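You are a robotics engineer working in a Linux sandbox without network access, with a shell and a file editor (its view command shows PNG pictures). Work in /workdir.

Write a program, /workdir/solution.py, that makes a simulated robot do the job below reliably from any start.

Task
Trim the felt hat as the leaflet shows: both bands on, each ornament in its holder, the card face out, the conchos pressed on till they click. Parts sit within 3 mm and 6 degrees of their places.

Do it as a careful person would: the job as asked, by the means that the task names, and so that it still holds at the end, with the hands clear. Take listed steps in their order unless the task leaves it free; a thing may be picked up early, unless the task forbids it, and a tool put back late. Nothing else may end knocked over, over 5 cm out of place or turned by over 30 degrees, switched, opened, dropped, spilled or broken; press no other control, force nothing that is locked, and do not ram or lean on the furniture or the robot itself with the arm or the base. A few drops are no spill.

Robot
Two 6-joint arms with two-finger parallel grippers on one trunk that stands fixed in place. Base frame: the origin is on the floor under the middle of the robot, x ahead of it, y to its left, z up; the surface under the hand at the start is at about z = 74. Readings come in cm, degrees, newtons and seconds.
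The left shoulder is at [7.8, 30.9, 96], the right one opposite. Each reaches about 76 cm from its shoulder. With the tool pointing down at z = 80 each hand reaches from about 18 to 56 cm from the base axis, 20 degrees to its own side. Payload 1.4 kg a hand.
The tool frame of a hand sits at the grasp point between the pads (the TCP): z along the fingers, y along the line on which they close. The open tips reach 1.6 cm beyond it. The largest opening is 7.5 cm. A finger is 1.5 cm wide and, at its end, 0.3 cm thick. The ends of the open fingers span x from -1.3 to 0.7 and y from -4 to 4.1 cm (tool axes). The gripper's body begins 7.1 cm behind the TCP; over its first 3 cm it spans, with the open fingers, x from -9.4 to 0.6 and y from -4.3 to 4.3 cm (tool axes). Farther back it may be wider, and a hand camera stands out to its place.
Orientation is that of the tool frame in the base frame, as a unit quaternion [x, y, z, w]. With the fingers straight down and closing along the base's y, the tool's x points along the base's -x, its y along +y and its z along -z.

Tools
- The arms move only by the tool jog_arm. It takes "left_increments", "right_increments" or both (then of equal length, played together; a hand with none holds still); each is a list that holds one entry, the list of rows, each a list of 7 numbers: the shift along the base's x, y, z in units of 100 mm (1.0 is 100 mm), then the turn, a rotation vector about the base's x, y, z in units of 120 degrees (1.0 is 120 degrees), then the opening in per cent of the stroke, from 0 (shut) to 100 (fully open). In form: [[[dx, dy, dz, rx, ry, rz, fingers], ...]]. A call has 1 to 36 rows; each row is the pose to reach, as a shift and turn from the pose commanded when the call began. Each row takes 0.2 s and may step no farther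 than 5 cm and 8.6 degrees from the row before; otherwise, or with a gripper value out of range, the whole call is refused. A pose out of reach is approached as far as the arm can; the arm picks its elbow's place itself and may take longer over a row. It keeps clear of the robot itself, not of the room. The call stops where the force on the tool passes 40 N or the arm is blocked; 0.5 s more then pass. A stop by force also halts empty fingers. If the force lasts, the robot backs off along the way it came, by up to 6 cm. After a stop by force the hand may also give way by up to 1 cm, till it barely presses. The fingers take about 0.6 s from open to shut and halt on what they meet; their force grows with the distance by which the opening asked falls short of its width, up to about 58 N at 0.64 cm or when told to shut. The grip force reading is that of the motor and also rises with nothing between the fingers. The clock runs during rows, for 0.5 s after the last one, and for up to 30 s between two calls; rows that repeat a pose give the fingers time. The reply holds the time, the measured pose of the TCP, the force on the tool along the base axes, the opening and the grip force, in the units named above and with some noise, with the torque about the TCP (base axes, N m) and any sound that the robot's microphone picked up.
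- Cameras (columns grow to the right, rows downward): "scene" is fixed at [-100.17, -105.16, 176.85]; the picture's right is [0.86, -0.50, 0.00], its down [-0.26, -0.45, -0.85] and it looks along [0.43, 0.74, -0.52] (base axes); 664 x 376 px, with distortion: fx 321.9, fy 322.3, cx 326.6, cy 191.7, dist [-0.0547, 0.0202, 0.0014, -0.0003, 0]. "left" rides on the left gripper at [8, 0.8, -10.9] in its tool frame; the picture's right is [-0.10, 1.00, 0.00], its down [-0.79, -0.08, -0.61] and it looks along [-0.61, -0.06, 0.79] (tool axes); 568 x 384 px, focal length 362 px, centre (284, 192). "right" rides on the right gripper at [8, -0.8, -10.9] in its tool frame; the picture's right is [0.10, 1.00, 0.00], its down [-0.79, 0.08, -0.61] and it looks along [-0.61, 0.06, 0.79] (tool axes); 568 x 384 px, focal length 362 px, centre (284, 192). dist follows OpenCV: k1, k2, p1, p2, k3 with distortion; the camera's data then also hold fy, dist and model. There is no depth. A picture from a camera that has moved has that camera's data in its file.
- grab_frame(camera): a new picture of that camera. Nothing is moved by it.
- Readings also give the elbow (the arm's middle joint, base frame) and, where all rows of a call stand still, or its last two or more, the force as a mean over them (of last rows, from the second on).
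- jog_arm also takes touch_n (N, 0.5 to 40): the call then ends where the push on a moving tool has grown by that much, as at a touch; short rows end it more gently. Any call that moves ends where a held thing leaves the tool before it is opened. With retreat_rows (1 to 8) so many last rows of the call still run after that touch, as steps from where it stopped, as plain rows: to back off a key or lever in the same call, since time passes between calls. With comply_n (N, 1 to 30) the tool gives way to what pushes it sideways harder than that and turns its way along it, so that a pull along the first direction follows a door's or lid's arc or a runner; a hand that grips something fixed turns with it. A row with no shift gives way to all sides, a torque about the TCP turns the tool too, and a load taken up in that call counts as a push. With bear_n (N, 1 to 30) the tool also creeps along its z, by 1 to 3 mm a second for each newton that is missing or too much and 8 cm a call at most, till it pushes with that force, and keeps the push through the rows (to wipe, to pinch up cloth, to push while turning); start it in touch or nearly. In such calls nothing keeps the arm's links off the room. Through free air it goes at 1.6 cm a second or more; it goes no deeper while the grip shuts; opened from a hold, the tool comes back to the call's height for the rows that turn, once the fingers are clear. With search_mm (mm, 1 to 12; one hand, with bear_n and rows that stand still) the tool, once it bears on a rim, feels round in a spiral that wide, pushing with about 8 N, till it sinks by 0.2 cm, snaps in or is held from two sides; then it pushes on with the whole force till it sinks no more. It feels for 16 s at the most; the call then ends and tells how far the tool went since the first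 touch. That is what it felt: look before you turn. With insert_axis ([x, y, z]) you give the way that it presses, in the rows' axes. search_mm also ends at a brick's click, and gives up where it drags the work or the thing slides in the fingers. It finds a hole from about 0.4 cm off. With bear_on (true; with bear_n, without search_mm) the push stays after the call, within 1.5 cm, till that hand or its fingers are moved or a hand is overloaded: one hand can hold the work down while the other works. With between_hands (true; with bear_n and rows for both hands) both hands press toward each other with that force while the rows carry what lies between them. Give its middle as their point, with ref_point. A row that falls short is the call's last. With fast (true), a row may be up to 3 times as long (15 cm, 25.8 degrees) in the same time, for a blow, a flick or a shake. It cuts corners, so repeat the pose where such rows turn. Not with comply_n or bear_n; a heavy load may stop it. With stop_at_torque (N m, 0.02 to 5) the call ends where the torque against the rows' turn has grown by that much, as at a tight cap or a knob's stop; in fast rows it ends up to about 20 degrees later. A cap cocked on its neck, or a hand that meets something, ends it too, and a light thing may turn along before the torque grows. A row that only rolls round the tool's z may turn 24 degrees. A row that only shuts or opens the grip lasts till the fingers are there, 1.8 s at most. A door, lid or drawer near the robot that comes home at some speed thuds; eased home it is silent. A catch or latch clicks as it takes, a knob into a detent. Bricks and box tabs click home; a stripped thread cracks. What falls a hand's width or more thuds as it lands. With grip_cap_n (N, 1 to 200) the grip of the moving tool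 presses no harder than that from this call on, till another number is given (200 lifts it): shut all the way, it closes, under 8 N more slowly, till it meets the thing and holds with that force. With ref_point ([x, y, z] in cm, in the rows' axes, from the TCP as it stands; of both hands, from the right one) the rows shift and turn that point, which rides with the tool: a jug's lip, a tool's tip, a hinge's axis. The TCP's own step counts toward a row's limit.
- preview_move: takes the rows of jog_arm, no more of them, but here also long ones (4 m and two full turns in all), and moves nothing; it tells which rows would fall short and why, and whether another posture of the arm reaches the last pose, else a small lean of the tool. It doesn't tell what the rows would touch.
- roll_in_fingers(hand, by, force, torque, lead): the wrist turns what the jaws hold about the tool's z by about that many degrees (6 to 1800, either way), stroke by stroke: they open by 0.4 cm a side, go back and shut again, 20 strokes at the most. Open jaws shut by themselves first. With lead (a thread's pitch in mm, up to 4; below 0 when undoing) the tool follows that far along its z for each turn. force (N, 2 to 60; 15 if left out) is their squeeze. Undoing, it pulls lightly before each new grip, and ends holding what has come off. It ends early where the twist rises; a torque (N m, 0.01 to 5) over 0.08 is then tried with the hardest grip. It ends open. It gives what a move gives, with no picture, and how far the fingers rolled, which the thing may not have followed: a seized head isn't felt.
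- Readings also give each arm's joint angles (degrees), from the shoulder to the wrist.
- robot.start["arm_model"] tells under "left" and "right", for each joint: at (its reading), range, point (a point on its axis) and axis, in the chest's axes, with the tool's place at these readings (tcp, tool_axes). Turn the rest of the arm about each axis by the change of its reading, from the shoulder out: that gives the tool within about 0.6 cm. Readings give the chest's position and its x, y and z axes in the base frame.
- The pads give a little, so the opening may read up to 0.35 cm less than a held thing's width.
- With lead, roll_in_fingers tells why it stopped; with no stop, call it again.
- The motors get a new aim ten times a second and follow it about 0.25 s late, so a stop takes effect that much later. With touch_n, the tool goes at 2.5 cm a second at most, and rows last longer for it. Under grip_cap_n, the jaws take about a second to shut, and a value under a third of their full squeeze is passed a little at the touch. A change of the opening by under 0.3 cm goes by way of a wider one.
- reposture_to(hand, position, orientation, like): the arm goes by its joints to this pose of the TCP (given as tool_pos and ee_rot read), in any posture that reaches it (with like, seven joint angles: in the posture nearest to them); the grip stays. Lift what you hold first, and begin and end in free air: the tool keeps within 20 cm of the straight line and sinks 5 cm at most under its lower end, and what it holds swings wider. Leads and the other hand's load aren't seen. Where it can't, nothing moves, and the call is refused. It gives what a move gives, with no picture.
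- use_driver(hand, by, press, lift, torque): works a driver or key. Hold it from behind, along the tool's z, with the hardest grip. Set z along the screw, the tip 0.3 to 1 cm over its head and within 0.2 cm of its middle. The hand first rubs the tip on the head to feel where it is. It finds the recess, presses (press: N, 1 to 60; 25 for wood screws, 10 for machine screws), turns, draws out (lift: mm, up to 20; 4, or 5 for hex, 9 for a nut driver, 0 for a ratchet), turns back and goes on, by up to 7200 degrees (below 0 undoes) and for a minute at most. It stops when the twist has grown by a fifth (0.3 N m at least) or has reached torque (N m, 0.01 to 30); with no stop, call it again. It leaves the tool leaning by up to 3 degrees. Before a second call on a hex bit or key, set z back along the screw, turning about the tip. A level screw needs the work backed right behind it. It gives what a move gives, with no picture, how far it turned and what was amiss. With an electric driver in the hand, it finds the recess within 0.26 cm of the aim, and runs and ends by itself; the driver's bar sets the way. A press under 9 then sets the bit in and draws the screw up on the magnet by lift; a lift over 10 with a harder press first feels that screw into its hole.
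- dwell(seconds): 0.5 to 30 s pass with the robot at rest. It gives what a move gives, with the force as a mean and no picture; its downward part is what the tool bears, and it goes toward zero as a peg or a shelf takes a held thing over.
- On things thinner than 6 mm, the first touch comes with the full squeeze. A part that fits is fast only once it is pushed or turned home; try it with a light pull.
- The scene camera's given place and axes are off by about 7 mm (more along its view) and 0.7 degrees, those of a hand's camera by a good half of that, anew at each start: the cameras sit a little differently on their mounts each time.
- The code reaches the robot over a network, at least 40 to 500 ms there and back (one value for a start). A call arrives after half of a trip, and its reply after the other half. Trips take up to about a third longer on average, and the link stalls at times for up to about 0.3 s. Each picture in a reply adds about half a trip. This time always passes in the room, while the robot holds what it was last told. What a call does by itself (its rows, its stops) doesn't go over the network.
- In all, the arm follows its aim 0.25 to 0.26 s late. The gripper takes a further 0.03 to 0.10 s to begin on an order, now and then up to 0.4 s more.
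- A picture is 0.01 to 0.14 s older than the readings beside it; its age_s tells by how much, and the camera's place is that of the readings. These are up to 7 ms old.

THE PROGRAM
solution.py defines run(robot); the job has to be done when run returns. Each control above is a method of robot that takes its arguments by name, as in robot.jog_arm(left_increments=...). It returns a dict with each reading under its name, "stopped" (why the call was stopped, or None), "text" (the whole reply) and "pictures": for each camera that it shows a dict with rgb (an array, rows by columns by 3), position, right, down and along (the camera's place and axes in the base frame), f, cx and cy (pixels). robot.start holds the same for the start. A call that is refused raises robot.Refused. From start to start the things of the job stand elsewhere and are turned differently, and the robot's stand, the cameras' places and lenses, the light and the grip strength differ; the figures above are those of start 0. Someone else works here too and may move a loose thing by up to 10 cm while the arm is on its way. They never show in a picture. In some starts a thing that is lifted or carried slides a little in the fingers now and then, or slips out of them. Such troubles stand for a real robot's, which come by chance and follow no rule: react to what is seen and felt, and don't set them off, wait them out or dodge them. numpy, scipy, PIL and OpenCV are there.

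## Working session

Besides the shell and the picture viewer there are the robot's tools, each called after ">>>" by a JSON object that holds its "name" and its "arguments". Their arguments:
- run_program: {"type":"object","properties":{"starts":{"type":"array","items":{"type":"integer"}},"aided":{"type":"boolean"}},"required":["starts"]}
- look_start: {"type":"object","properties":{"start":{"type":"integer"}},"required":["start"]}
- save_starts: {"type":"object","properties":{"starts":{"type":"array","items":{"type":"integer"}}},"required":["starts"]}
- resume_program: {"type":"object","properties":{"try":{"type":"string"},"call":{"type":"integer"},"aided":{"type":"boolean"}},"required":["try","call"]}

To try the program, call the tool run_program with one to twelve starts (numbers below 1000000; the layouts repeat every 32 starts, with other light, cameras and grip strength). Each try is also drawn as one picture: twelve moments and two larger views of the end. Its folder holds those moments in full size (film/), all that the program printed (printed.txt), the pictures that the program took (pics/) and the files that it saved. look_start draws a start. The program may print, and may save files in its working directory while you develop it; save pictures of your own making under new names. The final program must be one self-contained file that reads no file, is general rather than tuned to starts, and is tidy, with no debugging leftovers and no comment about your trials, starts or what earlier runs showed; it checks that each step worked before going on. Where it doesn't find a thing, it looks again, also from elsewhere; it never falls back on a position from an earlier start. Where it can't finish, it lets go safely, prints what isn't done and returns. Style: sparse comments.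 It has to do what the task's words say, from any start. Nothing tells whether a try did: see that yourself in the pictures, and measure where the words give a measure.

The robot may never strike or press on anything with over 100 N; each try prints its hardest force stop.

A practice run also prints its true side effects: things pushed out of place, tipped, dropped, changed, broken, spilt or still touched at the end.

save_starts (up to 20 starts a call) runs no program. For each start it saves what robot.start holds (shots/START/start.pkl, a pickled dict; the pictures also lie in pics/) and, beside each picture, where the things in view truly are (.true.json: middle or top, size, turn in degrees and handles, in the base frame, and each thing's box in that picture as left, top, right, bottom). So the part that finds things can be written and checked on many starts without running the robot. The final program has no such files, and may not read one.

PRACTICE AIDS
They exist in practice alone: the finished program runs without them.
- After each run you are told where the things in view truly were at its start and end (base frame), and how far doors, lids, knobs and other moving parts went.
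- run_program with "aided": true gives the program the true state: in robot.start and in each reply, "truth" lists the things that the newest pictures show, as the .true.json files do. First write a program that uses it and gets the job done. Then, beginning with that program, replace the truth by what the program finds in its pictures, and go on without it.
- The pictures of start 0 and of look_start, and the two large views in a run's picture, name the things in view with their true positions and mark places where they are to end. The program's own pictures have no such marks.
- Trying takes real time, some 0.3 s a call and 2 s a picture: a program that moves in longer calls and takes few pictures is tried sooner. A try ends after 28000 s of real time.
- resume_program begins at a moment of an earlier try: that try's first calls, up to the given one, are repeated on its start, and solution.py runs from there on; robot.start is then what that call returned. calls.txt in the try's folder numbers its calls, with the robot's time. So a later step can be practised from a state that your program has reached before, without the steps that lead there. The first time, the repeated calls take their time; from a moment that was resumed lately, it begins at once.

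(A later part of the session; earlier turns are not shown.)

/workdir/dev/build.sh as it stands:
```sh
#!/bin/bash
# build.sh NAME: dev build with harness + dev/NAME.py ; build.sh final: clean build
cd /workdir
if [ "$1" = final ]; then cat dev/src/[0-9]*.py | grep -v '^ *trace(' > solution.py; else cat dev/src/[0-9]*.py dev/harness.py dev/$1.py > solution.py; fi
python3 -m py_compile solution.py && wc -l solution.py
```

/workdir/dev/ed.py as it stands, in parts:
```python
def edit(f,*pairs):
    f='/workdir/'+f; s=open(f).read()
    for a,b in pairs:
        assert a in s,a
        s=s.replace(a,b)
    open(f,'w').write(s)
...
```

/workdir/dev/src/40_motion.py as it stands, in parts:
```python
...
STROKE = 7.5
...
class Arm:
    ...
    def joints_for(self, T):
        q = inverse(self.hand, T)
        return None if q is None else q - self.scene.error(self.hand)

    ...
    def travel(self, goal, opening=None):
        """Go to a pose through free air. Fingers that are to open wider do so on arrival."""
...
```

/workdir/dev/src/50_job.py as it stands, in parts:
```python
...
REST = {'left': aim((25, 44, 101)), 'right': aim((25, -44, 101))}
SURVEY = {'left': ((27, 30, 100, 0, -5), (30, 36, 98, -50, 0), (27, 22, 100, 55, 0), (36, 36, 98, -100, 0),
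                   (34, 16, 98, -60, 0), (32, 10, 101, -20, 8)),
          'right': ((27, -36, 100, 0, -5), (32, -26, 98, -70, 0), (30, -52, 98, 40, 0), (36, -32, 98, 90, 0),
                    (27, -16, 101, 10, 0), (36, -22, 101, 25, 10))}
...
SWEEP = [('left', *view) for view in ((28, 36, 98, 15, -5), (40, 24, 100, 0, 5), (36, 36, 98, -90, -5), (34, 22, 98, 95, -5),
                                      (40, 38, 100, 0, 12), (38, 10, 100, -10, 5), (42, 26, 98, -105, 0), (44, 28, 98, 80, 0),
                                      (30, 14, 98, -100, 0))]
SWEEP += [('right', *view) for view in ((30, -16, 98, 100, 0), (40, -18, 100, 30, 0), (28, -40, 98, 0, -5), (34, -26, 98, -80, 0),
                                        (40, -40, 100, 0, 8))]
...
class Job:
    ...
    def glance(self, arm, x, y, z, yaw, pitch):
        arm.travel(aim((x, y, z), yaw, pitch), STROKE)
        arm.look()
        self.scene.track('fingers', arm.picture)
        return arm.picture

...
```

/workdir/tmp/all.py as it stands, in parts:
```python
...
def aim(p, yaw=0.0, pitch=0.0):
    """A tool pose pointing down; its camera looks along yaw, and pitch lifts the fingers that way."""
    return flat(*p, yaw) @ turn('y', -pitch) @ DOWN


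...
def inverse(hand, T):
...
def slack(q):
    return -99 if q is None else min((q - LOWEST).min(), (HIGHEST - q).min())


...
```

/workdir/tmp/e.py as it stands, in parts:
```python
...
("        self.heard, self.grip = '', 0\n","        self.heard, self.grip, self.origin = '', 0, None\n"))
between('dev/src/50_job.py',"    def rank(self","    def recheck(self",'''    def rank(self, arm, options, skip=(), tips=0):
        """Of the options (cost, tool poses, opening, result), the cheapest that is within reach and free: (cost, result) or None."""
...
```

```bash
cd /workdir; cat dev/load.py | head -30; cat dev/ed.py; cat dev/mock.py; cat > tmp/v1.py <<'E'
import sys; sys.path.insert(0,'dev')
from load import *
for h,*v in SWEEP+[(h,*v) for h in SURVEY for v in SURVEY[h]]:
    q=inverse(h,aim(v[:3],v[3],v[4])); print(h,v,round(slack(q),1),q.round())
E
python3 tmp/v1.py
```

```text
import sys,pickle,glob,time,os
_src=''.join(open(f).read() for f in sorted(glob.glob('/workdir/dev/src/[0-9]*.py'))); open('/workdir/tmp/all.py','w').write(_src); exec(compile(_src,'/workdir/tmp/all.py','exec'))
np.set_printoptions(precision=2,suppress=True,linewidth=200)
TRUE={'hat':'western felt hat','leather band':'leather hat band','bead band':'turquoise bead hat band','feather board':'feather board','pick board':'hat pick board','leaflet':'hat trimming leaflet',
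 'pheasant':'barred pheasant feather','teal':'teal feather','red':'red feather','flower':'dried button flower','star':'star hat pick','heart':'heart hat pick','daisy':'daisy hat pick','card':'small playing card'}
def readq(r,h): return inverse(h,frame(Rotation.from_quat(r[h+'_ee_rot']).as_matrix(),r[h+'_tool_pos']))
def oldlog(f,n=None):
    st,L=pickle.load(open(f,'rb')); S=[e for e in L if e['kind']=='shot'][:n]; tr={}
    for r in [st]+[e['g'] for e in S]:
        for t in r.get('truth',[]): tr[t['name'] if 'concho' not in t['name'] else ('concho',)+tuple(t['centre'])]=t
    return st,[Picture(e['h'],e['g']['pictures'][e['h']],readq(e['r'],e['h']),e['r'][e['h']+'_grip_width']) for e in S],tr
def truepose(n,tr):
    t=tr[TRUE[n]]; T=flat(*t['centre'][:2],{'leather band':74.8,'bead band':76}.get(n,74),t['yaw'])
    return T@shift(y=0.45) if n=='leather band' else T
def overlay(sc,p,k=2,names=None):
    I=cv2.resize(np.clip(p.rgb,0,255).astype(np.uint8),None,fx=k,fy=k,interpolation=cv2.INTER_CUBIC)
    for n in names or sc.bearer:
        eye=sc.eye(n,p.hand); E=sc.in_view(n,p,eye)
        if not len(E): continue
        u,nn,_=sight(E,eye,p); o,s=p.find_edges(E,u,nn,2,.65*(n=='hat'))
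        for a,ok in zip(u,(s>.1)&(abs(o)<.9)): cv2.circle(I,tuple(np.rint((a+.5)*k-.5).astype(int)),1,(0,255,0) if ok else (255,0,255),-1)
    return I
def tile(ims,cols,out='/workdir/tmp/a.png'):
    ims=list(ims); ims+=[0*ims[0]]*(-len(ims)%cols); cv2.imwrite(out,np.vstack([np.hstack(ims[i:i+cols]) for i in range(0,len(ims),cols)])[...,::-1])
import json
from PIL import Image
def shots(run):
    """the logged looks of a run: dicts with .pic (Picture), .sc (Scene without cov)"""
    L=pickle.load(open(f'/workdir/runs/{run}/log.pkl','rb'))
    grabs=[e['n'] for e in L['log'] if e['name']=='grab_frame']
def edit(f,*pairs):
    f='/workdir/'+f; s=open(f).read()
    for a,b in pairs:
        assert a in s,a
        s=s.replace(a,b)
    open(f,'w').write(s)
def between(f,a,b,new):
    f='/workdir/'+f; s=open(f).read(); i=s.index(a); j=s.index(b,i) if b else len(s)
    open(f,'w').write(s[:i]+new+s[j:])
"""blind planning test: perfect arms, truth scene"""
exec(open('/workdir/dev/load.py').read())
import traceback
V=len(sys.argv)>2 and sys.argv[2]=='v'
OUT=[]
def trace(tag,*a):
    if 'not to be found' in str(a): return
    if tag=='FAILED':
        m='FAILED %s: %s'%(a[0],a[1])+(' @'+'>'.join('%s:%d'%(f.name,f.lineno) for f in traceback.extract_tb(a[1].__traceback__)[1:]) if V else '')
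    elif tag=='plan' and a[0] in RACKS: m='%s %.1f'%(a[0],a[1])+('(y%.0f t%.0f z%.1f tw%d sp%d)'%a[2:7] if V or a[1]>3 else '')
    elif tag=='plan': m='%s %s %.1f'%(a[0][:4],a[1][0],min(a[-1]))
    elif tag=='fetch': m='c%s %s %.1f t%.0f'%(a[0][-1],a[2][0],a[1],a[3])
    elif tag=='relay': m='relay %.1f'%a[1]
    elif tag=='plan drag': m='DRAG c%s %s %.1f %s t%.0f'%(a[0][-1],a[1][0],min(a[2]),np.round(a[3][:2]),a[4])+str(a[5])
    elif tag=='stroke': m='stroke %s %.0f %s'%(a[0][0],a[2],np.round(a[3]))
    else: return
    if m not in OUT or tag!='FAILED': OUT.append(m)
tru=tc=lambda *a: None
class Rob:
    Refused=Failed
    def __init__(s,start): s.start=start
CLOCK=[0]; DBG={}
_r=Arm.route
def route(self,goal,opening):
    DBG.clear(); e=self.joints_for(goal); DBG.update(hand=self.hand,q=self.q,e=e,p=self.tool[:3,3],g=goal[:3,3],room=None if e is None else self.clearance([self.q,e],opening,self.cargo())); return _r(self,goal,opening)
Arm.route=route
def play(self,poses,opening=None,**o):
    self.asked=self.asked if opening is None else opening; CLOCK[0]+=len(poses)*.2+.8
    self.opening=self.asked if self.asked>0 else W[0]; self.heard+='snap'
Arm.play=play
_f=Arm.follow
def follow(self,path,pace=1.,free=True,strain=0):
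    _f(self,path,pace,False,0); self.q=np.array(path[-1]); self.scene.joints[self.hand]=self.q
    assert slack(self.q)>-1,self.q
def drag(self,poses,push): self.follow([self.joints_for(T) for T in poses])
Arm.drag=drag; Arm.follow=follow; Arm.allows=lambda s,T,o=0: True
def look(self):
    CLOCK[0]+=1.5; self.seen={n:(50,50) for n in self.scene.bearer}; return self.seen
Arm.look=look; W=[0]
_t=Job.take
def take(self,arm,name,grasp,above,opening,width): W[0]=width; return _t(self,arm,name,grasp,above,opening,width)
class Tip:
    def __init__(s,*a): s.pixel=s.belief=np.zeros(2)
    def update(s,p): pass
    def score(s,p): return np.zeros(2)
Job.take=take; Scene.track=lambda *a:(50,50)
Job.find=lambda self,name,*a,**k: None; Job.inspect_concho=lambda *a:None; Job.find_studs=lambda s:None; Job.find_conchos=lambda *a:None
LAY=pickle.load(open('/workdir/tmp/layouts.pkl','rb'))
def layout(n):
    tr,C=LAY[n%32]
    if TRUE['leaflet'] not in tr:
        a,b=tr[TRUE['feather board']]['centre'],tr[TRUE['pick board']]['centre']
        tr[TRUE['leaflet']]=dict(centre=[(a[0]+b[0])/2+35,(a[1]+b[1])/2,87],yaw=-90)
    return tr,C
def make(n):
    tr,C=layout(n); job=Job(Rob(pickle.load(open(f'/workdir/shots/{37 if n==5 else n}/start.pkl','rb')))); sc=job.scene
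    def survey():
        for m in ('hat','feather board','pick board','leather band','bead band'): sc.put(m,truepose(m,tr))
        if TRUE['leaflet'] in tr: sc.put('leaflet',truepose('leaflet',tr))
        for m,(b,x) in RACKS.items(): sc.put(m,shift(x,11.78,.8),LYING,b)
        for m,c in zip(CONCHOS,C):
            T=shift(*c['centre'][:2],c['foot_top_z'][0])
            if c['tilt']>5: T=job.concho_rests(np.array(c['centre'])+(0,0,20),np.array([0,0,-1.]))[-1]
            sc.put(m,T)
    job.survey=survey; return job
def advance(job,upto):
    """the scene as it is before a step, without moving"""
    sc=job.scene; job.survey(); sc.put('hat',flat(*sc['hat'][:3,3],-90) if abs(heading(sc['hat'])+90)>9 else sc['hat'])
    for m in ('leather band','bead band')+ORDER:
        if m==upto: break
        if m in CONCHOS: sc.put(m,shift(*STUDS[CONCHOS.index(m)],0.6),LYING,'hat')
        else: sc.put(m,SEATS[m][1],LYING,SEATS[m][0])
        job.done.append(m)
    for h,a in job.arms.items(): a.q=a.joints_for(REST[h]); sc.joints[h]=a.q
if __name__=='__main__':
  for n in eval(sys.argv[1]):
    job=make(n); CLOCK[0]=0; t0=time.time(); OUT.clear()
    try: job.trim()
    except Exception: print(traceback.format_exc()[-700:])
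    print(n,'clock %d cpu %d |'%(CLOCK[0],time.time()-t0),', '.join(OUT),flush=True)
left [28, 36, 98, 15, -5] 8.5 [ 15.   4. 101.  80.   0.  -0.]
left [40, 24, 100, 0, 5] 8.0 [-9. 22. 73. 80.  1.  9.]
left [36, 36, 98, -90, -5] 13.3 [  0.   6.  99.  75.   5. -90.]
left [34, 22, 98, 95, -5] 14.4 [ -5.   1. 105.  74.  -5. 100.]
left [40, 38, 100, 0, 12] 16.6 [ 13.  16.  81.  71.  -3. -13.]
left [38, 10, 100, -10, 5] 3.9 [-30.  30.  61.  84.   2.  20.]
left [42, 26, 98, -105, 0] 9.3 [-13.  19.  82.  79.  -0. -92.]
left [44, 28, 98, 80, 0] 6.4 [ 3. 26. 72. 82. -0. 77.]
left [30, 14, 98, -100, 0] 12.0 [-41.   8.  96.  76.  -0. -59.]
right [30, -16, 98, 100, 0] 12.4 [38.  5. 99. 76. -0. 62.]
right [40, -18, 100, 30, 0] -0.9 [21. 31. 60. 89. -0.  9.]
right [28, -40, 98, 0, -5] 8.6 [-20.   6.  99.  79.  -2.  20.]
right [34, -26, 98, -80, 0] 12.5 [ -1.   3. 101.  76.  -0. -79.]
right [40, -40, 100, 0, 8] 10.9 [-16.  21.  74.  77.   2.  15.]
left [27, 30, 100, 0, -5] 4.1 [  0.   1. 101.  84.  -0.   0.]
left [30, 36, 98, -50, 0] 12.6 [  6.  -1. 105.  75.  -0. -56.]
left [27, 22, 100, 55, 0] 7.6 [-11.  -7. 107.  80.  -0.  66.]
left [36, 36, 98, -100, 0] 12.4 [   3.    4.  100.   76.   -0. -103.]
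left [34, 16, 98, -60, 0] 9.9 [-31.  17.  85.  78.  -0. -29.]
left [32, 10, 101, -20, 8] 10.5 [-37.  15.  80.  78.   2.  16.]
right [27, -36, 100, 0, -5] 4.2 [-13.   2.  99.  84.  -1.  13.]
right [32, -26, 98, -70, 0] 12.6 [ -0.   1. 104.  75.  -0. -70.]
right [30, -52, 98, 40, 0] 10.9 [-35.  14.  89.  77.  -0.  75.]
right [36, -32, 98, 90, 0] 12.2 [ 5.  6. 98. 76. -0. 85.]
right [27, -16, 101, 10, 0] 5.6 [ 30.   5.  93.  82.  -0. -20.]
right [36, -22, 101, 25, 10] 13.9 [15.  9. 87. 74.  2.  9.]
```

```bash
cd /workdir; cat dev/src/35_scene.py
```

```text
MOUNT = {'left': shift(8.0, 0.79, -10.87) @ turn('z', 95.58) @ turn('x', -37.74),
         'right': shift(8.02, -0.78, -10.96) @ turn('z', 84.44) @ turn('x', -37.77)}
PLAY = np.array([0.15, 0.18, 0.15, 0.25, 0.35, 0.25])
FINGER_TIP = np.array([(0.8, 0.16, 1.2), (0.8, -0.1, 1.2), (-0.4, -0.15, 1), (-3.5, 0, -2.5), (0.8, 0.62, -1.5)])
FINGER_ROOT = np.array([(0.8, 0.62, -1.5), (0.8, 0, -1.5), (-3.5, 0, -2.5), (-8, 0.3, -7), (0.8, 2.6, -6.3)])
LYING = (1.0, 1.0, 0.02, 0.05, 0.05, 5)


class Scene:
    """What is known of the arms and the things. A pose is kept in the frame of the hand or thing that bears it."""

    def __init__(self):
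        self.value, self.slot, self.cov = {}, {}, np.zeros((0, 0))
        self.bearer, self.joints = {}, {}
        for hand in HANDS:
            self.assume((hand, 'offset'), np.zeros(6), (1.1, 1.4, 1.4, 1.8, 1.8, 2))
            self.assume((hand, 'play'), np.zeros(6), PLAY)
            self.assume((hand, 'mount'), MOUNT[hand], (0.22, 0.25, 0.45, 0.25, 0.25, 0.25))

    def copy(self):
        other = Scene.__new__(Scene)
        other.__dict__ = {key: value.copy() for key, value in self.__dict__.items()}
        return other

    def adopt(self, other):
        self.__dict__ = other.__dict__

    def assume(self, key, value, spread, pivot=(0, 0, 0)):
        if key not in self.slot:
            self.slot[key] = slice(len(self.cov), len(self.cov) + 6)
            self.cov = np.pad(self.cov, (0, 6))
        self.value[key] = value
        self.cov[self.slot[key]] = self.cov[:, self.slot[key]] = 0
        self.doubt(key, spread, pivot)

    def doubt(self, key, spread, pivot=(0, 0, 0)):
        root = np.eye(6)
        root[:3, 3:] = np.radians(np.cross(pivot, np.eye(3))).T
        self.cov[self.slot[key], self.slot[key]] += (root * np.square(spread)) @ root.T

    def put(self, name, pose, spread=LYING, bearer=None, pivot=(0, 0, 0)):
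        self.assume(name, pose, spread, pivot)
        self.bearer[name] = bearer

    def hand_over(self, name, bearer, spread):
        """Give a thing to another bearer without losing what is known of its place."""
        keys = self.chain(name) + self.chain(bearer)
        pose = inv(self[bearer]) @ self[name]
        A = self.sensitivity(keys, lambda: inv(self[name]) @ self[bearer])
        slot = self.slot[name]
        self.cov[slot] = A @ self.cov
        self.cov[:, slot] = self.cov @ A.T
        self.value[name], self.bearer[name] = pose, bearer
        self.doubt(name, spread)

    def forget(self, name):
        self.bearer.pop(name, None)

    def __contains__(self, name):
        return name in self.bearer

    def __getitem__(self, name):
        if name in HANDS:
            return forward(name, self.joints[name] + self.error(name))
        return self[self.bearer[name]] @ self.value[name] if name else np.eye(4)

    def chain(self, name):
        if name in HANDS:
            return [(name, 'offset'), (name, 'play')]
        return [name] + self.chain(self.bearer[name]) if name in self else []

    def error(self, hand):
        return self.value[hand, 'offset'] + self.value[hand, 'play']

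    def camera(self, hand):
        return self[hand] @ self.value[hand, 'mount']

    def advance(self, hand, q):
        """The part of the joints' error that depends on posture fades as the arm moves."""
        keep = np.exp(-np.abs(q - self.joints.get(hand, q)).max() / 25 - 0.03)
        play = self.slot[hand, 'play']
        self.joints[hand] = q
        self.value[hand, 'play'] = keep * self.value[hand, 'play']
        self.cov[play] *= keep
        self.cov[:, play] *= keep
        self.doubt((hand, 'play'), PLAY * np.sqrt(1 - keep ** 2))

    def step(self, key, d):
        value = self.value[key]
        self.value[key] = value @ screw(d) if value.ndim == 2 else value + d

    def distance(self, P, skip=(), within=4, held=False):
        """Signed distance to the room and the things, with or without those in the hands; true only up to within."""
        d = np.minimum(P[..., 2] - TABLE, robot_solid(P))
        for name, bearer in self.bearer.items():
            if (held or bearer not in HANDS) and name not in skip:
                kind, Q = KINDS[name], carry(inv(self[name]), P)
                near = ((Q - kind.middle) ** 2).sum(-1) < (kind.extent + within) ** 2
                if near.any():
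                    d[near] = np.minimum(d[near], kind.solid(Q[near]))
        return d

    def clear_line(self, eye, target, skip=(), margin=0.1):
        return self.distance(target + unit(eye - target) * np.geomspace(0.6, 14, 24)[:, None], skip).min() > margin

    def eye(self, name, hand):
        return self.value[hand, 'mount'] if name == 'fingers' else inv(self[name]) @ self.camera(hand)

    def sensitivity(self, keys, view):
        """How the state moves a thing, in its own frame, relative to the pose that view() gives in that frame."""
        before, A = view(), np.zeros((6, len(self.cov)))
        for key in set(keys):
            value = self.value[key]
            for k in range(6):
                self.step(key, np.eye(6)[k] * 1e-4)
                T = before @ inv(view())
                A[:, self.slot[key].start + k] = 1e4 * np.r_[T[:3, 3], np.degrees([T[2, 1], T[0, 2], T[1, 0]])]
                self.value[key] = value
        return A

    def seen_motion(self, name, hand):
        return self.sensitivity(self.chain(name) + self.chain(hand) + [(hand, 'mount')], lambda: self.eye(name, hand))

    def free_pixels(self, picture):
        if picture.free is None:
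            mask = np.ones(picture.size[::-1], np.uint8)
            mask[300:] = mask[:2] = mask[:, :2] = mask[:, -2:] = 0
            for side, part in itertools.product((1, -1), (FINGER_TIP, FINGER_ROOT)):
                Q = carry(inv(self.value[picture.hand, 'mount']), (part + (0, picture.opening / 2, 0)) * (1, side, 1))
                cv2.fillConvexPoly(mask, cv2.convexHull(picture.project(Q).astype(np.int32)), 0)
            picture.free = cv2.erode(mask, np.ones((7, 7), np.uint8)) > 0
        return picture.free

    def in_view(self, name, picture, eye):
        if name == 'fingers':
            return finger_edges(picture.opening)
        edges = KINDS[name].edges
        ray = unit(eye[:3, 3] - edges[:, :3])
        seen = picture.look_up(self.free_pixels(picture), picture.project(carry(inv(eye), edges[:, :3])))
        seen &= faces(edges, ray) & (np.abs((ray * edges[:, 3:6]).sum(1)) < 0.985)
        edges, ray = edges[seen], ray[seen]
        P = edges[:, :3] + edges[:, 18:19] * unit(np.cross(edges[:, 3:6], ray))
        P = P[:, None] + ray[:, None] * np.geomspace(0.35, 16, 22)[:, None]
        others = self.distance(carry(self.camera(picture.hand) @ inv(eye), P), [name], 0, True)
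        return edges[np.minimum(others, KINDS[name].solid(P)).min(1, initial=1) > -0.08]

    def track(self, name, picture):
        """Fit a thing to a picture. Returns how many of its edge points were found, and how many should show."""
        hand = picture.hand
        self.advance(hand, picture.q)
        start = self.eye(name, hand)
        edges = self.in_view(name, picture, start)
        if len(edges) < 8:
            return 0, 0
        A = self.seen_motion(name, hand)
        S = A @ self.cov @ A.T + 1e-8 * np.eye(6)
        u, normal, J = sight(edges, start, picture)
        blur = np.sqrt(np.einsum('mij,jk,mik->m', J, S, J).mean())
        move, reach = np.zeros(6), (6, 4, 3) if name == 'hat' else (3, 2, 2)
        if blur > 2:
            draws = np.random.default_rng(0).standard_normal((1200, 6))
            root, best, some = np.linalg.cholesky(S), np.zeros(6), slice(0, None, len(edges) // 90 + 1)
            for scale, smooth in ((1.2, 3), (0.4, 2), (0.15, 1.2)):
                z = np.r_[[best], best + draws * scale]
                score = picture.response(edges[some], u[some] + np.einsum('mij,kj->kmi', J[some], z @ root.T), normal[some], smooth).sum(1)
                best = z[(score - 0.1 * (z * z).sum(1)).argmax()]
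            move, reach = root @ best, (6, 4, *reach[-3 + (name == 'hat'):])
            edges = self.in_view(name, picture, inv(screw(move)) @ start)
            if len(edges) < 8:
                return 0, 0
        prior, trust, slop = np.linalg.inv(S), edges[:, 19] / (1 + edges[:, 19].sum() / 60), edges[:, 19] ** -0.5
        for pixels in reach:
            u, normal, J = sight(edges, inv(screw(move)) @ start, picture)
            miss, strength = picture.find_edges(edges, u, normal, pixels, 0.65 * (name == 'hat'))
            J = (J * normal[..., None]).sum(1)
            d = np.zeros(6)
            for _ in range(3):
                weight = trust * (strength > 0.08) / (1 + ((miss - J @ d) / np.maximum(pixels / 4, 0.7 * slop)) ** 2)
                information = J.T @ (J * weight[:, None])
                d = np.linalg.solve(information + prior, J.T @ (weight * miss) - prior @ move)
            move = gap(screw(move) @ screw(d), np.eye(4))
        found = int(((strength > 0.08) & (np.abs(miss - J @ d) < 0.9 * slop)).sum())
        if found >= max(12 if blur > 2 else 6, 0.45 * len(edges)) and move @ prior @ move < 30:
            self.absorb(name, hand, inv(screw(move)) @ start, information)
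            return found, len(edges)
        return 0, len(edges)

    def absorb(self, name, hand, eye, information):
        for _ in range(2):
            A = self.seen_motion(name, hand)
            gain = self.cov @ A.T
            S = A @ gain + 1e-8 * np.eye(6)
            d = gain @ np.linalg.solve(S, gap(self.eye(name, hand) @ inv(eye), np.eye(4)))
            for key, slot in self.slot.items():
                self.step(key, d[slot])
        self.cov = self.cov - gain @ np.linalg.solve(np.eye(6) + information @ S, information) @ gain.T
        self.cov = (self.cov + self.cov.T) / 2

    def watch(self, picture):
        """Fit every thing that a picture shows and no hand holds. If one does not fit, another is tried first."""
        self.advance(picture.hand, picture.q)
        worth = {name: self.in_view(name, picture, self.eye(name, picture.hand))[:, 19].sum()
                 for name, bearer in self.bearer.items() if bearer not in HANDS}
        names, trials = sorted(filter(worth.get, worth), key=lambda name: -worth[name]), []
        for k in range(max(1, min(3, len(names)))):
            trial = self.copy()
            counts = {name: trial.track(name, picture) for name in names[k:k + 1] + names[:k] + names[k + 1:]}
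            counts.update({name: trial.track(name, picture) for name, (found, expected) in counts.items() if expected and not found})
            trials.append((sum(found for found, _ in counts.values()), counts, trial))
            if all(found or expected < 12 for found, expected in counts.values()):
                break
        _, counts, trial = max(trials, key=lambda trial: trial[0])
        self.adopt(trial)
        return {name: counts.get(name, (0, 0)) for name in self.bearer}

    def stud_marks(self, picture):
        """For each turn of the hat by whole degrees: how clearly a picture shows spots at all three studs."""
        self.advance(picture.hand, picture.q)
        eye, P = self.eye('hat', picture.hand), np.stack([*np.meshgrid(*[np.arange(-160, 161) / 10] * 2), np.full((321, 321), 0.55)], 2)
        u = picture.project(carry(inv(eye), P))
        plan = picture.look_up(picture.rgb, u).astype(np.uint8)
        odd = np.linalg.norm(np.log((plan + 20.0) / (cv2.medianBlur(plan, 23) + 20.0)), axis=2)
        odd[~picture.look_up(self.free_pixels(picture), u)] = 0
        spots = cv2.dilate(cv2.GaussianBlur(odd, (0, 0), 3.5) - 1.5 * cv2.GaussianBlur(odd, (0, 0), 9), np.ones((7, 7)))
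        studs = np.array([carry(turn('z', yaw), np.c_[STUDS, [0.55] * 3]) for yaw in range(360)])
        x, y = np.moveaxis(np.rint(10 * studs[..., :2] + 160).astype(int), 2, 0)
        hidden = hat_solid(studs[:, :, None] + unit(eye[:3, 3] - studs)[:, :, None] * np.arange(2, 16)[:, None]).min(2) < 0
        return cv2.blur(np.where(hidden, 0, spots[y, x]).min(1)[:, None], (1, 3)).ravel()

    def guesses(self, name, picture, centre, radius, yaws):
        """The poses on a grid that fit a picture best."""
        self.advance(picture.hand, picture.q)
        camera, free = self.camera(picture.hand), self.free_pixels(picture)
        edges = KINDS[name].edges
        edges = edges[np.random.default_rng(0).permutation(len(edges))[:90]]
        steps = np.arange(-radius, radius + 0.1, 0.9)
        places = np.array([(x, y, 0) for x in steps for y in steps]) + centre
        scores = []
        for yaw in yaws:
            R = turn('z', yaw)
            P = carry(R, edges[:, :3]) + places[:, None]
            T, ray = carry(R, edges[:, 3:6]), unit(camera[:3, 3] - P)
            Q = carry(inv(camera), P + edges[:, 18:19] * unit(np.cross(T, ray)))
            u = picture.project(Q)
            tangent = unit(picture.project(Q + 0.01 * T @ camera[:3, :3]) - u)
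            seen = picture.look_up(free, u) & faces(edges, ray @ R[:3, :3])
            scores.append((picture.response(edges, u, tangent[..., ::-1] * (-1, 1), 3) * seen).sum(1))
        scores, best = np.array(scores), []
        for _ in range(4):
            k, m = np.unravel_index(scores.argmax(), scores.shape)
            best.append((scores[k, m], flat(*places[m], yaws[k])))
            scores[np.ix_(np.abs(wrap(np.array(yaws) - yaws[k])) < 20, np.linalg.norm(places - places[m], axis=1) < 3)] = -9
        return best

    def locate(self, name, pictures, centre, radius, yaws, spread=LYING):
        """Search the pictures for a thing that lies at the height of centre."""
        guesses = [(score, pose, k) for k, picture in enumerate(pictures)
                   for score, pose in self.guesses(name, picture, centre, radius, yaws)]
        best, most = None, KINDS[name].enough
        for _, pose, k in sorted(guesses, key=lambda guess: -guess[0])[:8]:
            trial = self.copy()
            trial.put(name, pose, spread)
            counts = np.array([trial.track(name, picture) for picture in pictures[k:] + pictures[:k]])
            merit = 1.5 * counts[:, 0].sum() - 0.5 * counts[:, 1].sum()
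            if merit > most:
                best, most = trial, merit
        if best:
            self.adopt(best)
        return best is not None
```

```bash
cd /workdir; python3 - <<'E'
import sys; sys.path.insert(0,'dev')
from ed import *
edit('dev/src/50_job.py',("        arm.travel(aim((x, y, z), yaw, pitch), STROKE)\n","        if slack(arm.joints_for(aim((x, y, z), yaw, pitch))) > 0.5:\n            arm.travel(aim((x, y, z), yaw, pitch), STROKE)\n"),
("(40, -18, 100, 30, 0)","(40, -18, 99, 30, 9)"),("(38, 10, 100, -10, 5)","(38, 10, 99, -10, 7)"),("(27, 30, 100, 0, -5)","(27, 30, 99, 0, -4)"),("(27, -36, 100, 0, -5)","(27, -36, 99, 0, -4)"))
E
dev/build.sh full
```

```text
2174 solution.py
```

>>> {"name": "run_program", "arguments": {"starts": [128,134,148,145], "aided": true}}

```text
start 128: the program ran to its end; ended at 1662 s after 974 calls; force stops 0; side effects: none; picture: runs/032_start128/film.png
truly, at the start (base frame, cm): western felt hat middle [38.7, -17.4, 79.6], turned 90.0 degrees; leather hat band middle [33.8, 12.6, 76.2], turned -90.0 degrees; turquoise bead hat band middle [33.7, -48.8, 76.0], turned -88.0 degrees; barred pheasant feather middle [49.1, 15.8, 82.6], turned -90.0 degrees; teal feather middle [49.4, 4.2, 82.0], turned -90.0 degrees; red feather middle [49.2, 21.6, 81.4], turned -90.0 degrees; dried button flower middle [49.2, 10.0, 80.3], turned -90.0 degrees; star hat pick middle [50.5, -56.6, 78.7], turned -87.0 degrees; heart hat pick middle [50.0, -45.0, 78.5], turned -88.0 degrees; daisy hat pick middle [50.3, -50.8, 78.6], turned -87.0 degrees; small playing card middle [49.5, -39.4, 77.8], turned -88.0 degrees; silver concho middle [60.1, 9.8, 74.5], turned -86.0 degrees; silver concho middle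 [26.5, 27.3, 74.5], turned -142.0 degrees; silver concho middle [64.9, 10.6, 74.5], turned -38.0 degrees; hat pick board middle [38.2, -48.6, 75.5], turned -88.0 degrees; feather board middle [37.5, 13.0, 75.9], turned -90.0 degrees
truly, at the end (base frame, cm): western felt hat middle [39.5, -18.4, 79.6], turned -82.0 degrees; leather hat band middle [38.8, -18.4, 75.9], turned -81.0 degrees; turquoise bead hat band middle [39.3, -18.4, 77.7], turned -85.0 degrees; barred pheasant feather middle [35.3, -8.2, 82.6], turned -99.0 degrees; teal feather middle [32.6, -10.8, 81.9], turned -95.0 degrees; red feather middle [30.4, -12.8, 81.4], turned -89.0 degrees; dried button flower middle [29.6, -16.3, 80.3], turned -86.0 degrees; star hat pick middle [32.7, -25.4, 78.7], turned -74.0 degrees; heart hat pick middle [35.3, -27.8, 78.5], turned -73.0 degrees; daisy hat pick middle [38.6, -29.1, 78.6], turned -63.0 degrees; small playing card middle [30.0, -20.2, 77.8], turned -81.0 degrees; silver concho middle [45.6, -30.6, 75.1], turned 141.0 degrees; silver concho middle [36.8, -31.7, 75.1], turned -104.0 degrees; silver concho middle [41.3, -32.1, 75.1], turned 130.0 degrees; hat pick board middle [38.1, -49.1, 75.5], turned -87.0 degrees; feather board middle [33.2, 11.8, 75.9], turned -101.0 degrees
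196 445 FAILED bead band the bead band is not where it was
930 1552 FAILED pheasant the feather board is not where it was
not done [] 1661

start 134: the program ran to its end; ended at 435 s after 101 calls; force stops 0; side effects: none; picture: runs/032_start134/film.png
truly, at the start (base frame, cm): western felt hat middle [37.5, -14.0, 79.6], turned -90.0 degrees; leather hat band middle [26.0, 30.2, 76.2], turned 94.0 degrees; turquoise bead hat band middle [26.6, -44.4, 76.0], turned -92.0 degrees; barred pheasant feather middle [43.5, 19.9, 82.6], turned -91.0 degrees; teal feather middle [43.6, 8.3, 82.0], turned -91.0 degrees; red feather middle [43.7, 25.7, 81.4], turned -91.0 degrees; dried button flower middle [43.5, 14.2, 80.3], turned -91.0 degrees; star hat pick middle [42.8, -53.4, 78.7], turned -92.0 degrees; heart hat pick middle [43.1, -41.9, 78.5], turned -92.0 degrees; daisy hat pick middle [42.9, -47.6, 78.6], turned -92.0 degrees; small playing card middle [43.0, -36.2, 77.8], turned -92.0 degrees; hat pick board middle [31.0, -44.6, 75.5], turned -92.0 degrees; feather board middle [31.8, 17.3, 75.9], turned -91.0 degrees
truly, at the end (base frame, cm): western felt hat middle [37.5, -14.0, 79.6], turned -90.0 degrees; leather hat band middle [26.0, 30.9, 76.1], turned 91.0 degrees; turquoise bead hat band middle [26.6, -44.4, 76.0], turned -92.0 degrees; barred pheasant feather middle [43.5, 19.9, 82.6], turned -91.0 degrees; teal feather middle [43.6, 8.3, 82.0], turned -91.0 degrees; red feather middle [43.7, 25.7, 81.4], turned -91.0 degrees; dried button flower middle [43.5, 14.2, 80.3], turned -91.0 degrees; star hat pick middle [42.8, -53.4, 78.7], turned -92.0 degrees; heart hat pick middle [43.1, -41.9, 78.5], turned -92.0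 degrees; daisy hat pick middle [42.9, -47.6, 78.6], turned -92.0 degrees; small playing card middle [43.0, -36.2, 77.8], turned -92.0 degrees; hat pick board middle [31.0, -44.6, 75.5], turned -92.0 degrees; feather board middle [31.8, 17.3, 75.9], turned -91.0 degrees
50 189 FAILED leather band the hat is not where it was
61 245 FAILED leather band the hat is not where it was
72 294 FAILED leather band the hat is not where it was
82 345 FAILED leather band the hat is not where it was
92 398 FAILED leather band the hat is not where it was
not done [('leather band', 'the hat is not where it was'), ('bead band', 'None'), ('card', 'None'), ('concho 1', 'None'), ('concho 2', 'None'), ('concho 3', 'None'), ('star', 'None'), ('heart', 'None'), ('daisy', 'None'), ('flower', 'None'), ('red', 'None'), ('teal', 'None'), ('pheasant', 'None')] 435

start 148: the program ran to its end; ended at 2033 s after 932 calls; force stops 0; side effects: none; picture: runs/032_start148/film.png
truly, at the start (base frame, cm): western felt hat middle [43.2, -21.2, 79.6], turned -4.0 degrees; leather hat band middle [38.8, 12.6, 76.2], turned -90.0 degrees; turquoise bead hat band middle [38.0, -51.0, 76.0], turned -90.0 degrees; barred pheasant feather middle [54.1, 15.8, 82.6], turned -90.0 degrees; teal feather middle [54.4, 4.2, 82.0], turned -90.0 degrees; red feather middle [54.2, 21.6, 81.4], turned -90.0 degrees; dried button flower middle [54.2, 10.0, 80.3], turned -90.0 degrees; heart hat pick middle [54.5, -48.0, 78.5], turned -90.0 degrees; daisy hat pick middle [54.5, -53.7, 78.6], turned -90.0 degrees; small playing card middle [54.2, -42.3, 77.8], turned -90.0 degrees; silver concho middle [35.7, 26.8, 74.5], turned -116.0 degrees; silver concho middle [62.4, -1.4, 74.5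], turned -73.0 degrees; silver concho middle [50.4, -2.5, 74.5], turned -4.0 degrees; hat pick board middle [42.5, -51.0, 75.5], turned -90.0 degrees; feather board middle [42.5, 13.0, 75.9], turned -90.0 degrees
truly, at the end (base frame, cm): western felt hat middle [41.1, -17.1, 79.6], turned -86.0 degrees; leather hat band middle [40.6, -17.3, 75.9], turned -84.0 degrees; turquoise bead hat band middle [41.2, -17.2, 77.7], turned -84.0 degrees; barred pheasant feather middle [37.6, -6.7, 82.6], turned -103.0 degrees; teal feather middle [54.5, 4.2, 82.0], turned -90.0 degrees; red feather middle [32.8, -11.2, 81.4], turned -93.0 degrees; dried button flower middle [31.4, -14.4, 80.3], turned -89.0 degrees; star hat pick middle [34.1, -24.2, 78.7], turned -82.0 degrees; heart hat pick middle [36.7, -26.9, 78.5], turned -69.0 degrees; daisy hat pick middle [39.9, -28.2, 78.6], turned -65.0 degrees; small playing card middle [31.6, -18.9, 77.8], turned -84.0 degrees; silver concho middle [37.6, -30.2, 75.1], turned -73.0 degrees; silver concho middle [42.1, -30.8, 75.1], turned 30.0 degrees; hat pick board middle [35.1, -50.2, 75.5], turned -89.0 degrees
547 1083 FAILED daisy the pick board is not where it was
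770 1673 FAILED hat the hat does not follow the fingers
877 1919 FAILED teal the left hand cannot bring the teal to its holder
not done [('teal', 'the left hand cannot bring the teal to its holder')] 2032

start 145: the program ran to its end; ended at 1369 s after 683 calls; force stops 0; side effects: none; picture: runs/032_start145/film.png
truly, at the start (base frame, cm): western felt hat middle [42.5, -4.0, 79.6], turned -90.0 degrees; leather hat band middle [33.8, 26.9, 76.2], turned -173.0 degrees; turquoise bead hat band middle [32.8, -36.5, 76.0], turned -87.0 degrees; barred pheasant feather middle [48.4, 31.5, 82.6], turned -87.0 degrees; teal feather middle [49.3, 20.0, 82.0], turned -87.0 degrees; red feather middle [48.1, 37.3, 81.4], turned -87.0 degrees; heart hat pick middle [49.1, -32.4, 78.5], turned -86.0 degrees; daisy hat pick middle [49.4, -38.2, 78.6], turned -86.0 degrees; small playing card middle [48.5, -26.8, 77.8], turned -87.0 degrees; silver concho middle [40.3, 41.6, 74.9], turned 180.0 degrees; silver concho middle [58.5, 27.9, 74.5], turned -179.0 degrees; feather board middle [36.9, 28.1, 75.9], turned -87.0 degrees; hat pick board middle [37.3, -36.2, 75.5], turned -87.0 degrees; hat trimming leaflet middle [70.0, -4.9, 87.3], turned -91.0 degrees
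truly, at the end (base frame, cm): western felt hat middle [44.6, -1.4, 79.6], turned -90.0 degrees; leather hat band middle [43.9, -1.5, 75.9], turned -90.0 degrees; turquoise bead hat band middle [44.4, -1.4, 77.7], turned -90.0 degrees; barred pheasant feather middle [41.9, 8.8, 82.6], turned -107.0 degrees; teal feather middle [38.7, 6.9, 81.9], turned -103.0 degrees; red feather middle [36.9, 4.9, 81.4], turned -97.0 degrees; dried button flower middle [35.0, 2.1, 80.3], turned -94.0 degrees; star hat pick middle [36.6, -7.3, 78.7], turned -82.0 degrees; heart hat pick middle [38.8, -10.5, 78.5], turned -77.0 degrees; daisy hat pick middle [42.2, -11.9, 78.6], turned -71.0 degrees; small playing card middle [35.0, -2.0, 77.8], turned -89.0 degrees; silver concho middle [40.2, -14.3, 75.1], turned 5.0 degrees; silver concho middle [49.1, -14.3, 75.1], turned 36.0 degrees; silver concho middle [44.6, -15.2, 75.1], turned 31.0 degrees; hat pick board middle [37.3, -36.2, 75.5], turned -86.0 degrees; feather board middle [36.9, 28.1, 75.9], turned -87.0 degrees
28 155 FAILED hat the hat is not where it was
not done [] 1368
```

```bash
cd /workdir; cat runs/032_start134/trace.txt | cut -c1-200 | head -40; echo; grep -n "stroke\|FAILED\|DONE\|CALL" runs/032_start148/trace.txt | cut -c1-230; cat dev/ov.py
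```

```text
[8 19s] found feather board [32.55 16.95 74.  ] -91.21 | ((31.80 17.30 75.90) -91.00 0 (74.00 77.80))
[8 19s] found leather band [26.37 29.74 74.84] 94.48 | ((26.00 30.20 76.20) 94.00 4 (74.00 78.30))
[21 79s] found pick board [ 29.1  -44.11  74.  ] -90.41 | ((31.00 -44.60 75.50) -92.00 0 (74.00 77.00))
[21 79s] found bead band [ 24.17 -44.06  76.13] -89.87 | ((26.60 -44.40 76.00) -92.00 0 (75.60 76.40))
[25 119s] found hat [ 34.73 -14.2   74.  ] -88.85 | ((37.50 -14.00 79.60) -90.00 0 (74.00 85.20))
[25 119s] leaflet ([ 63.21 -11.64  74.  ] -91.52)
[25 119s] DONE survey
[27 147s] studs 0.17 0 pick bo 23/23 hat 67/86
[27 147s] DONE hat | ((37.50 -14.00 79.60) -90.00 0 (74.00 85.20))
[33 156s] plan leather band left [ 4.02 -7.58  3.03] -156.83 20.85 (3.75) | ((26.00 30.20 76.20) 94.00 4 (74.00 78.30))
[35 162s] take leather band feather 0/8 leather 59/96 | ((26.00 30.20 76.20) 94.00 4 (74.00 78.30))
[37 164s] take leather band feather 0/12 leather 46/80 | ((26.00 30.20 76.20) 94.00 4 (74.00 78.30))
[45 174s] grip leather band 0.26 [ 0.01 -0.06  0.06 -0.24  0.24  0.32] | ((25.70 30.60 76.10) 92.00 4 (74.00 78.20))
[47 177s] refit leather band (62.50 49) [-0.53 -0.04  0.14  0.78 -0.09  2.14] | ((25.80 30.60 80.20) 92.00 4 (78.00 82.40))
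[50 189s] FAILED leather band the hat is not where it was | ((32.40 -14.10 88.20) -90.00 2 (86.40 90.00))
[58 228s] found hat [ 39.3  -14.72  74.  ] -68.66 | ((37.50 -14.00 79.60) -90.00 0 (74.00 85.20))
[61 245s] studs 0.00 302 pick bo 13/13 hat 0/87
[61 245s] FAILED leather band the hat is not where it was | ((22.70 52.00 100.70) -25.00 21 (95.10 106.40))
[69 277s] found hat [ 38.8  -14.13  74.  ] -89.16 | ((37.50 -14.00 79.60) -90.00 0 (74.00 85.20))
[72 294s] studs 0.00 125 pick bo 18/18 hat 0/91
[72 294s] FAILED leather band the hat is not where it was | ((22.90 52.10 100.50) -25.00 20 (95.00 106.00))
[79 328s] found hat [ 38.87 -14.12  74.  ] -89.78 | ((37.50 -14.00 79.60) -90.00 0 (74.00 85.20))
[82 345s] studs 0.00 126 pick bo 18/18 hat 0/91
[82 345s] FAILED leather band the hat is not where it was | ((22.70 52.10 100.70) -25.00 20 (95.20 106.20))
[89 379s] found hat [ 38.9  -14.16  74.  ] -89.76 | ((37.50 -14.00 79.60) -90.00 0 (74.00 85.20))
[92 398s] studs -0.00 126 pick bo 18/18 hat 0/90
[92 398s] FAILED leather band the hat is not where it was | ((22.70 51.90 100.50) -25.00 20 (95.00 106.00))

7:[26 127s] DONE survey
22:[49 192s] stroke right -4.14 -90.14 [ 43.03 -20.7 ] ((39.50 -18.00 79.60) -89.00 0 (74.00 85.20))
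33:[69 231s] stroke right -89.13 -89.37 [ 42.97 -20.94] ((41.40 -21.70 79.60) -82.00 0 (74.00 85.20))
36:[77 251s] DONE hat | ((41.40 -21.70 79.60) -82.00 0 (74.00 85.20))
53:[114 320s] DONE leather band | ((40.80 -21.70 75.90) -81.00 0 (74.50 77.30))
70:[146 378s] DONE bead band | ((41.30 -21.50 77.70) -82.00 0 (77.30 78.10))
94:[196 461s] DONE card | [ 0.48 -9.54  3.3 ] 0.00 3 74.80
121:[304 645s] DONE concho 1
137:[345 735s] DONE concho 2
167:[447 888s] DONE concho 3
184:[494 976s] DONE star | [ 6.23 -7.74  4.2 ] 5.00 3 74.70
203:[545 1075s] DONE heart | [ 9.1 -5.3  4. ] 13.00 4 74.70
205:[547 1083s] FAILED daisy the pick board is not where it was | [32.22  4.33  4.1 ] -6.00 7 74.70
224:[597 1190s] DONE daisy | [10.44 -2.29  4.1 ] 18.00 1 74.80
233:[609 1218s] stroke right -81.81 -89.67 [ 38.67 -17.49] ((41.40 -18.60 79.60) -80.00 0 (74.00 85.20))
246:[633 1279s] stroke left -80.07 -89.81 [ 39.08 -18.6 ] ((41.30 -18.60 79.60) -81.00 0 (74.00 85.20))
257:[655 1337s] stroke left -80.28 -90.13 [ 38.96 -18.29] ((41.30 -18.40 79.60) -81.00 0 (74.00 85.20))
270:[678 1401s] stroke left -80.49 -89.87 [ 38.87 -18.27] ((41.30 -18.30 79.60) -81.00 0 (74.00 85.20))
280:[699 1466s] stroke left -80.60 -89.51 [ 39.25 -18.2 ] ((41.30 -18.30 79.60) -81.00 0 (74.00 85.20))
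290:[719 1523s] stroke left -80.66 -89.28 [ 39.1  -18.33] ((41.30 -18.30 79.60) -81.00 0 (74.00 85.20))
300:[740 1584s] stroke left -80.55 -89.12 [ 39.01 -18.25] ((41.30 -18.30 79.60) -81.00 0 (74.00 85.20))
311:[761 1641s] stroke left -80.63 -89.76 [ 38.95 -18.32] ((41.30 -18.30 79.60) -81.00 0 (74.00 85.20))
314:[770 1673s] FAILED hat the hat does not follow the fingers | ((41.30 -18.30 79.60) -81.00 0 (74.00 85.20))
322:[783 1704s] stroke left -80.74 -89.07 [ 40.76 -16.35] ((41.10 -17.10 79.60) -86.00 0 (74.00 85.20))
325:[792 1736s] DONE hat | ((41.10 -17.10 79.60) -86.00 0 (74.00 85.20))
342:[835 1828s] DONE flower | [-3.84 -9.2   5.8 ] -5.00 5 74.70
359:[875 1911s] DONE red | [-6.88 -7.57  6.9 ] -9.00 4 74.70
361:[877 1919s] FAILED teal the left hand cannot bring the teal to its holder | [-19.93  15.62   7.5 ] -6.00 2 74.80
380:[930 2020s] DONE pheasant | [-10.86  -2.33   8.1 ] -19.00 4 74.70
exec(open('/workdir/dev/load.py').read())
# usage: [raw] cols start:n ... (run prefix from env R) -> overlays of whole pictures
R=os.environ.get('R','028'); C={}; out=[]; raw='raw' in sys.argv; k=float(os.environ.get('K',1.0))
for a in sys.argv[1:]:
    if ':' not in a: continue
    st,n=a.split(':')
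    if st not in C: C[st]=shots(f'{R}_start{st}')[0]
    s=min(C[st],key=lambda s:abs(s['n']-int(n)))
    I=cv2.resize(s['data']['rgb'],None,fx=k,fy=k,interpolation=cv2.INTER_CUBIC) if raw else overlay(s['sc'],s['pic'],k)
    cv2.putText(I,'%s:%d %s'%(st,s['n'],s['hand']),(3,14),0,.55,(0,255,0),2); out.append(I)
    print(st,s['n'],' '.join('%s %d/%d'%(k[:8],*v) for k,v in s['counts'].items() if v[1]))
tile(out,int(os.environ.get('C',3)))
```

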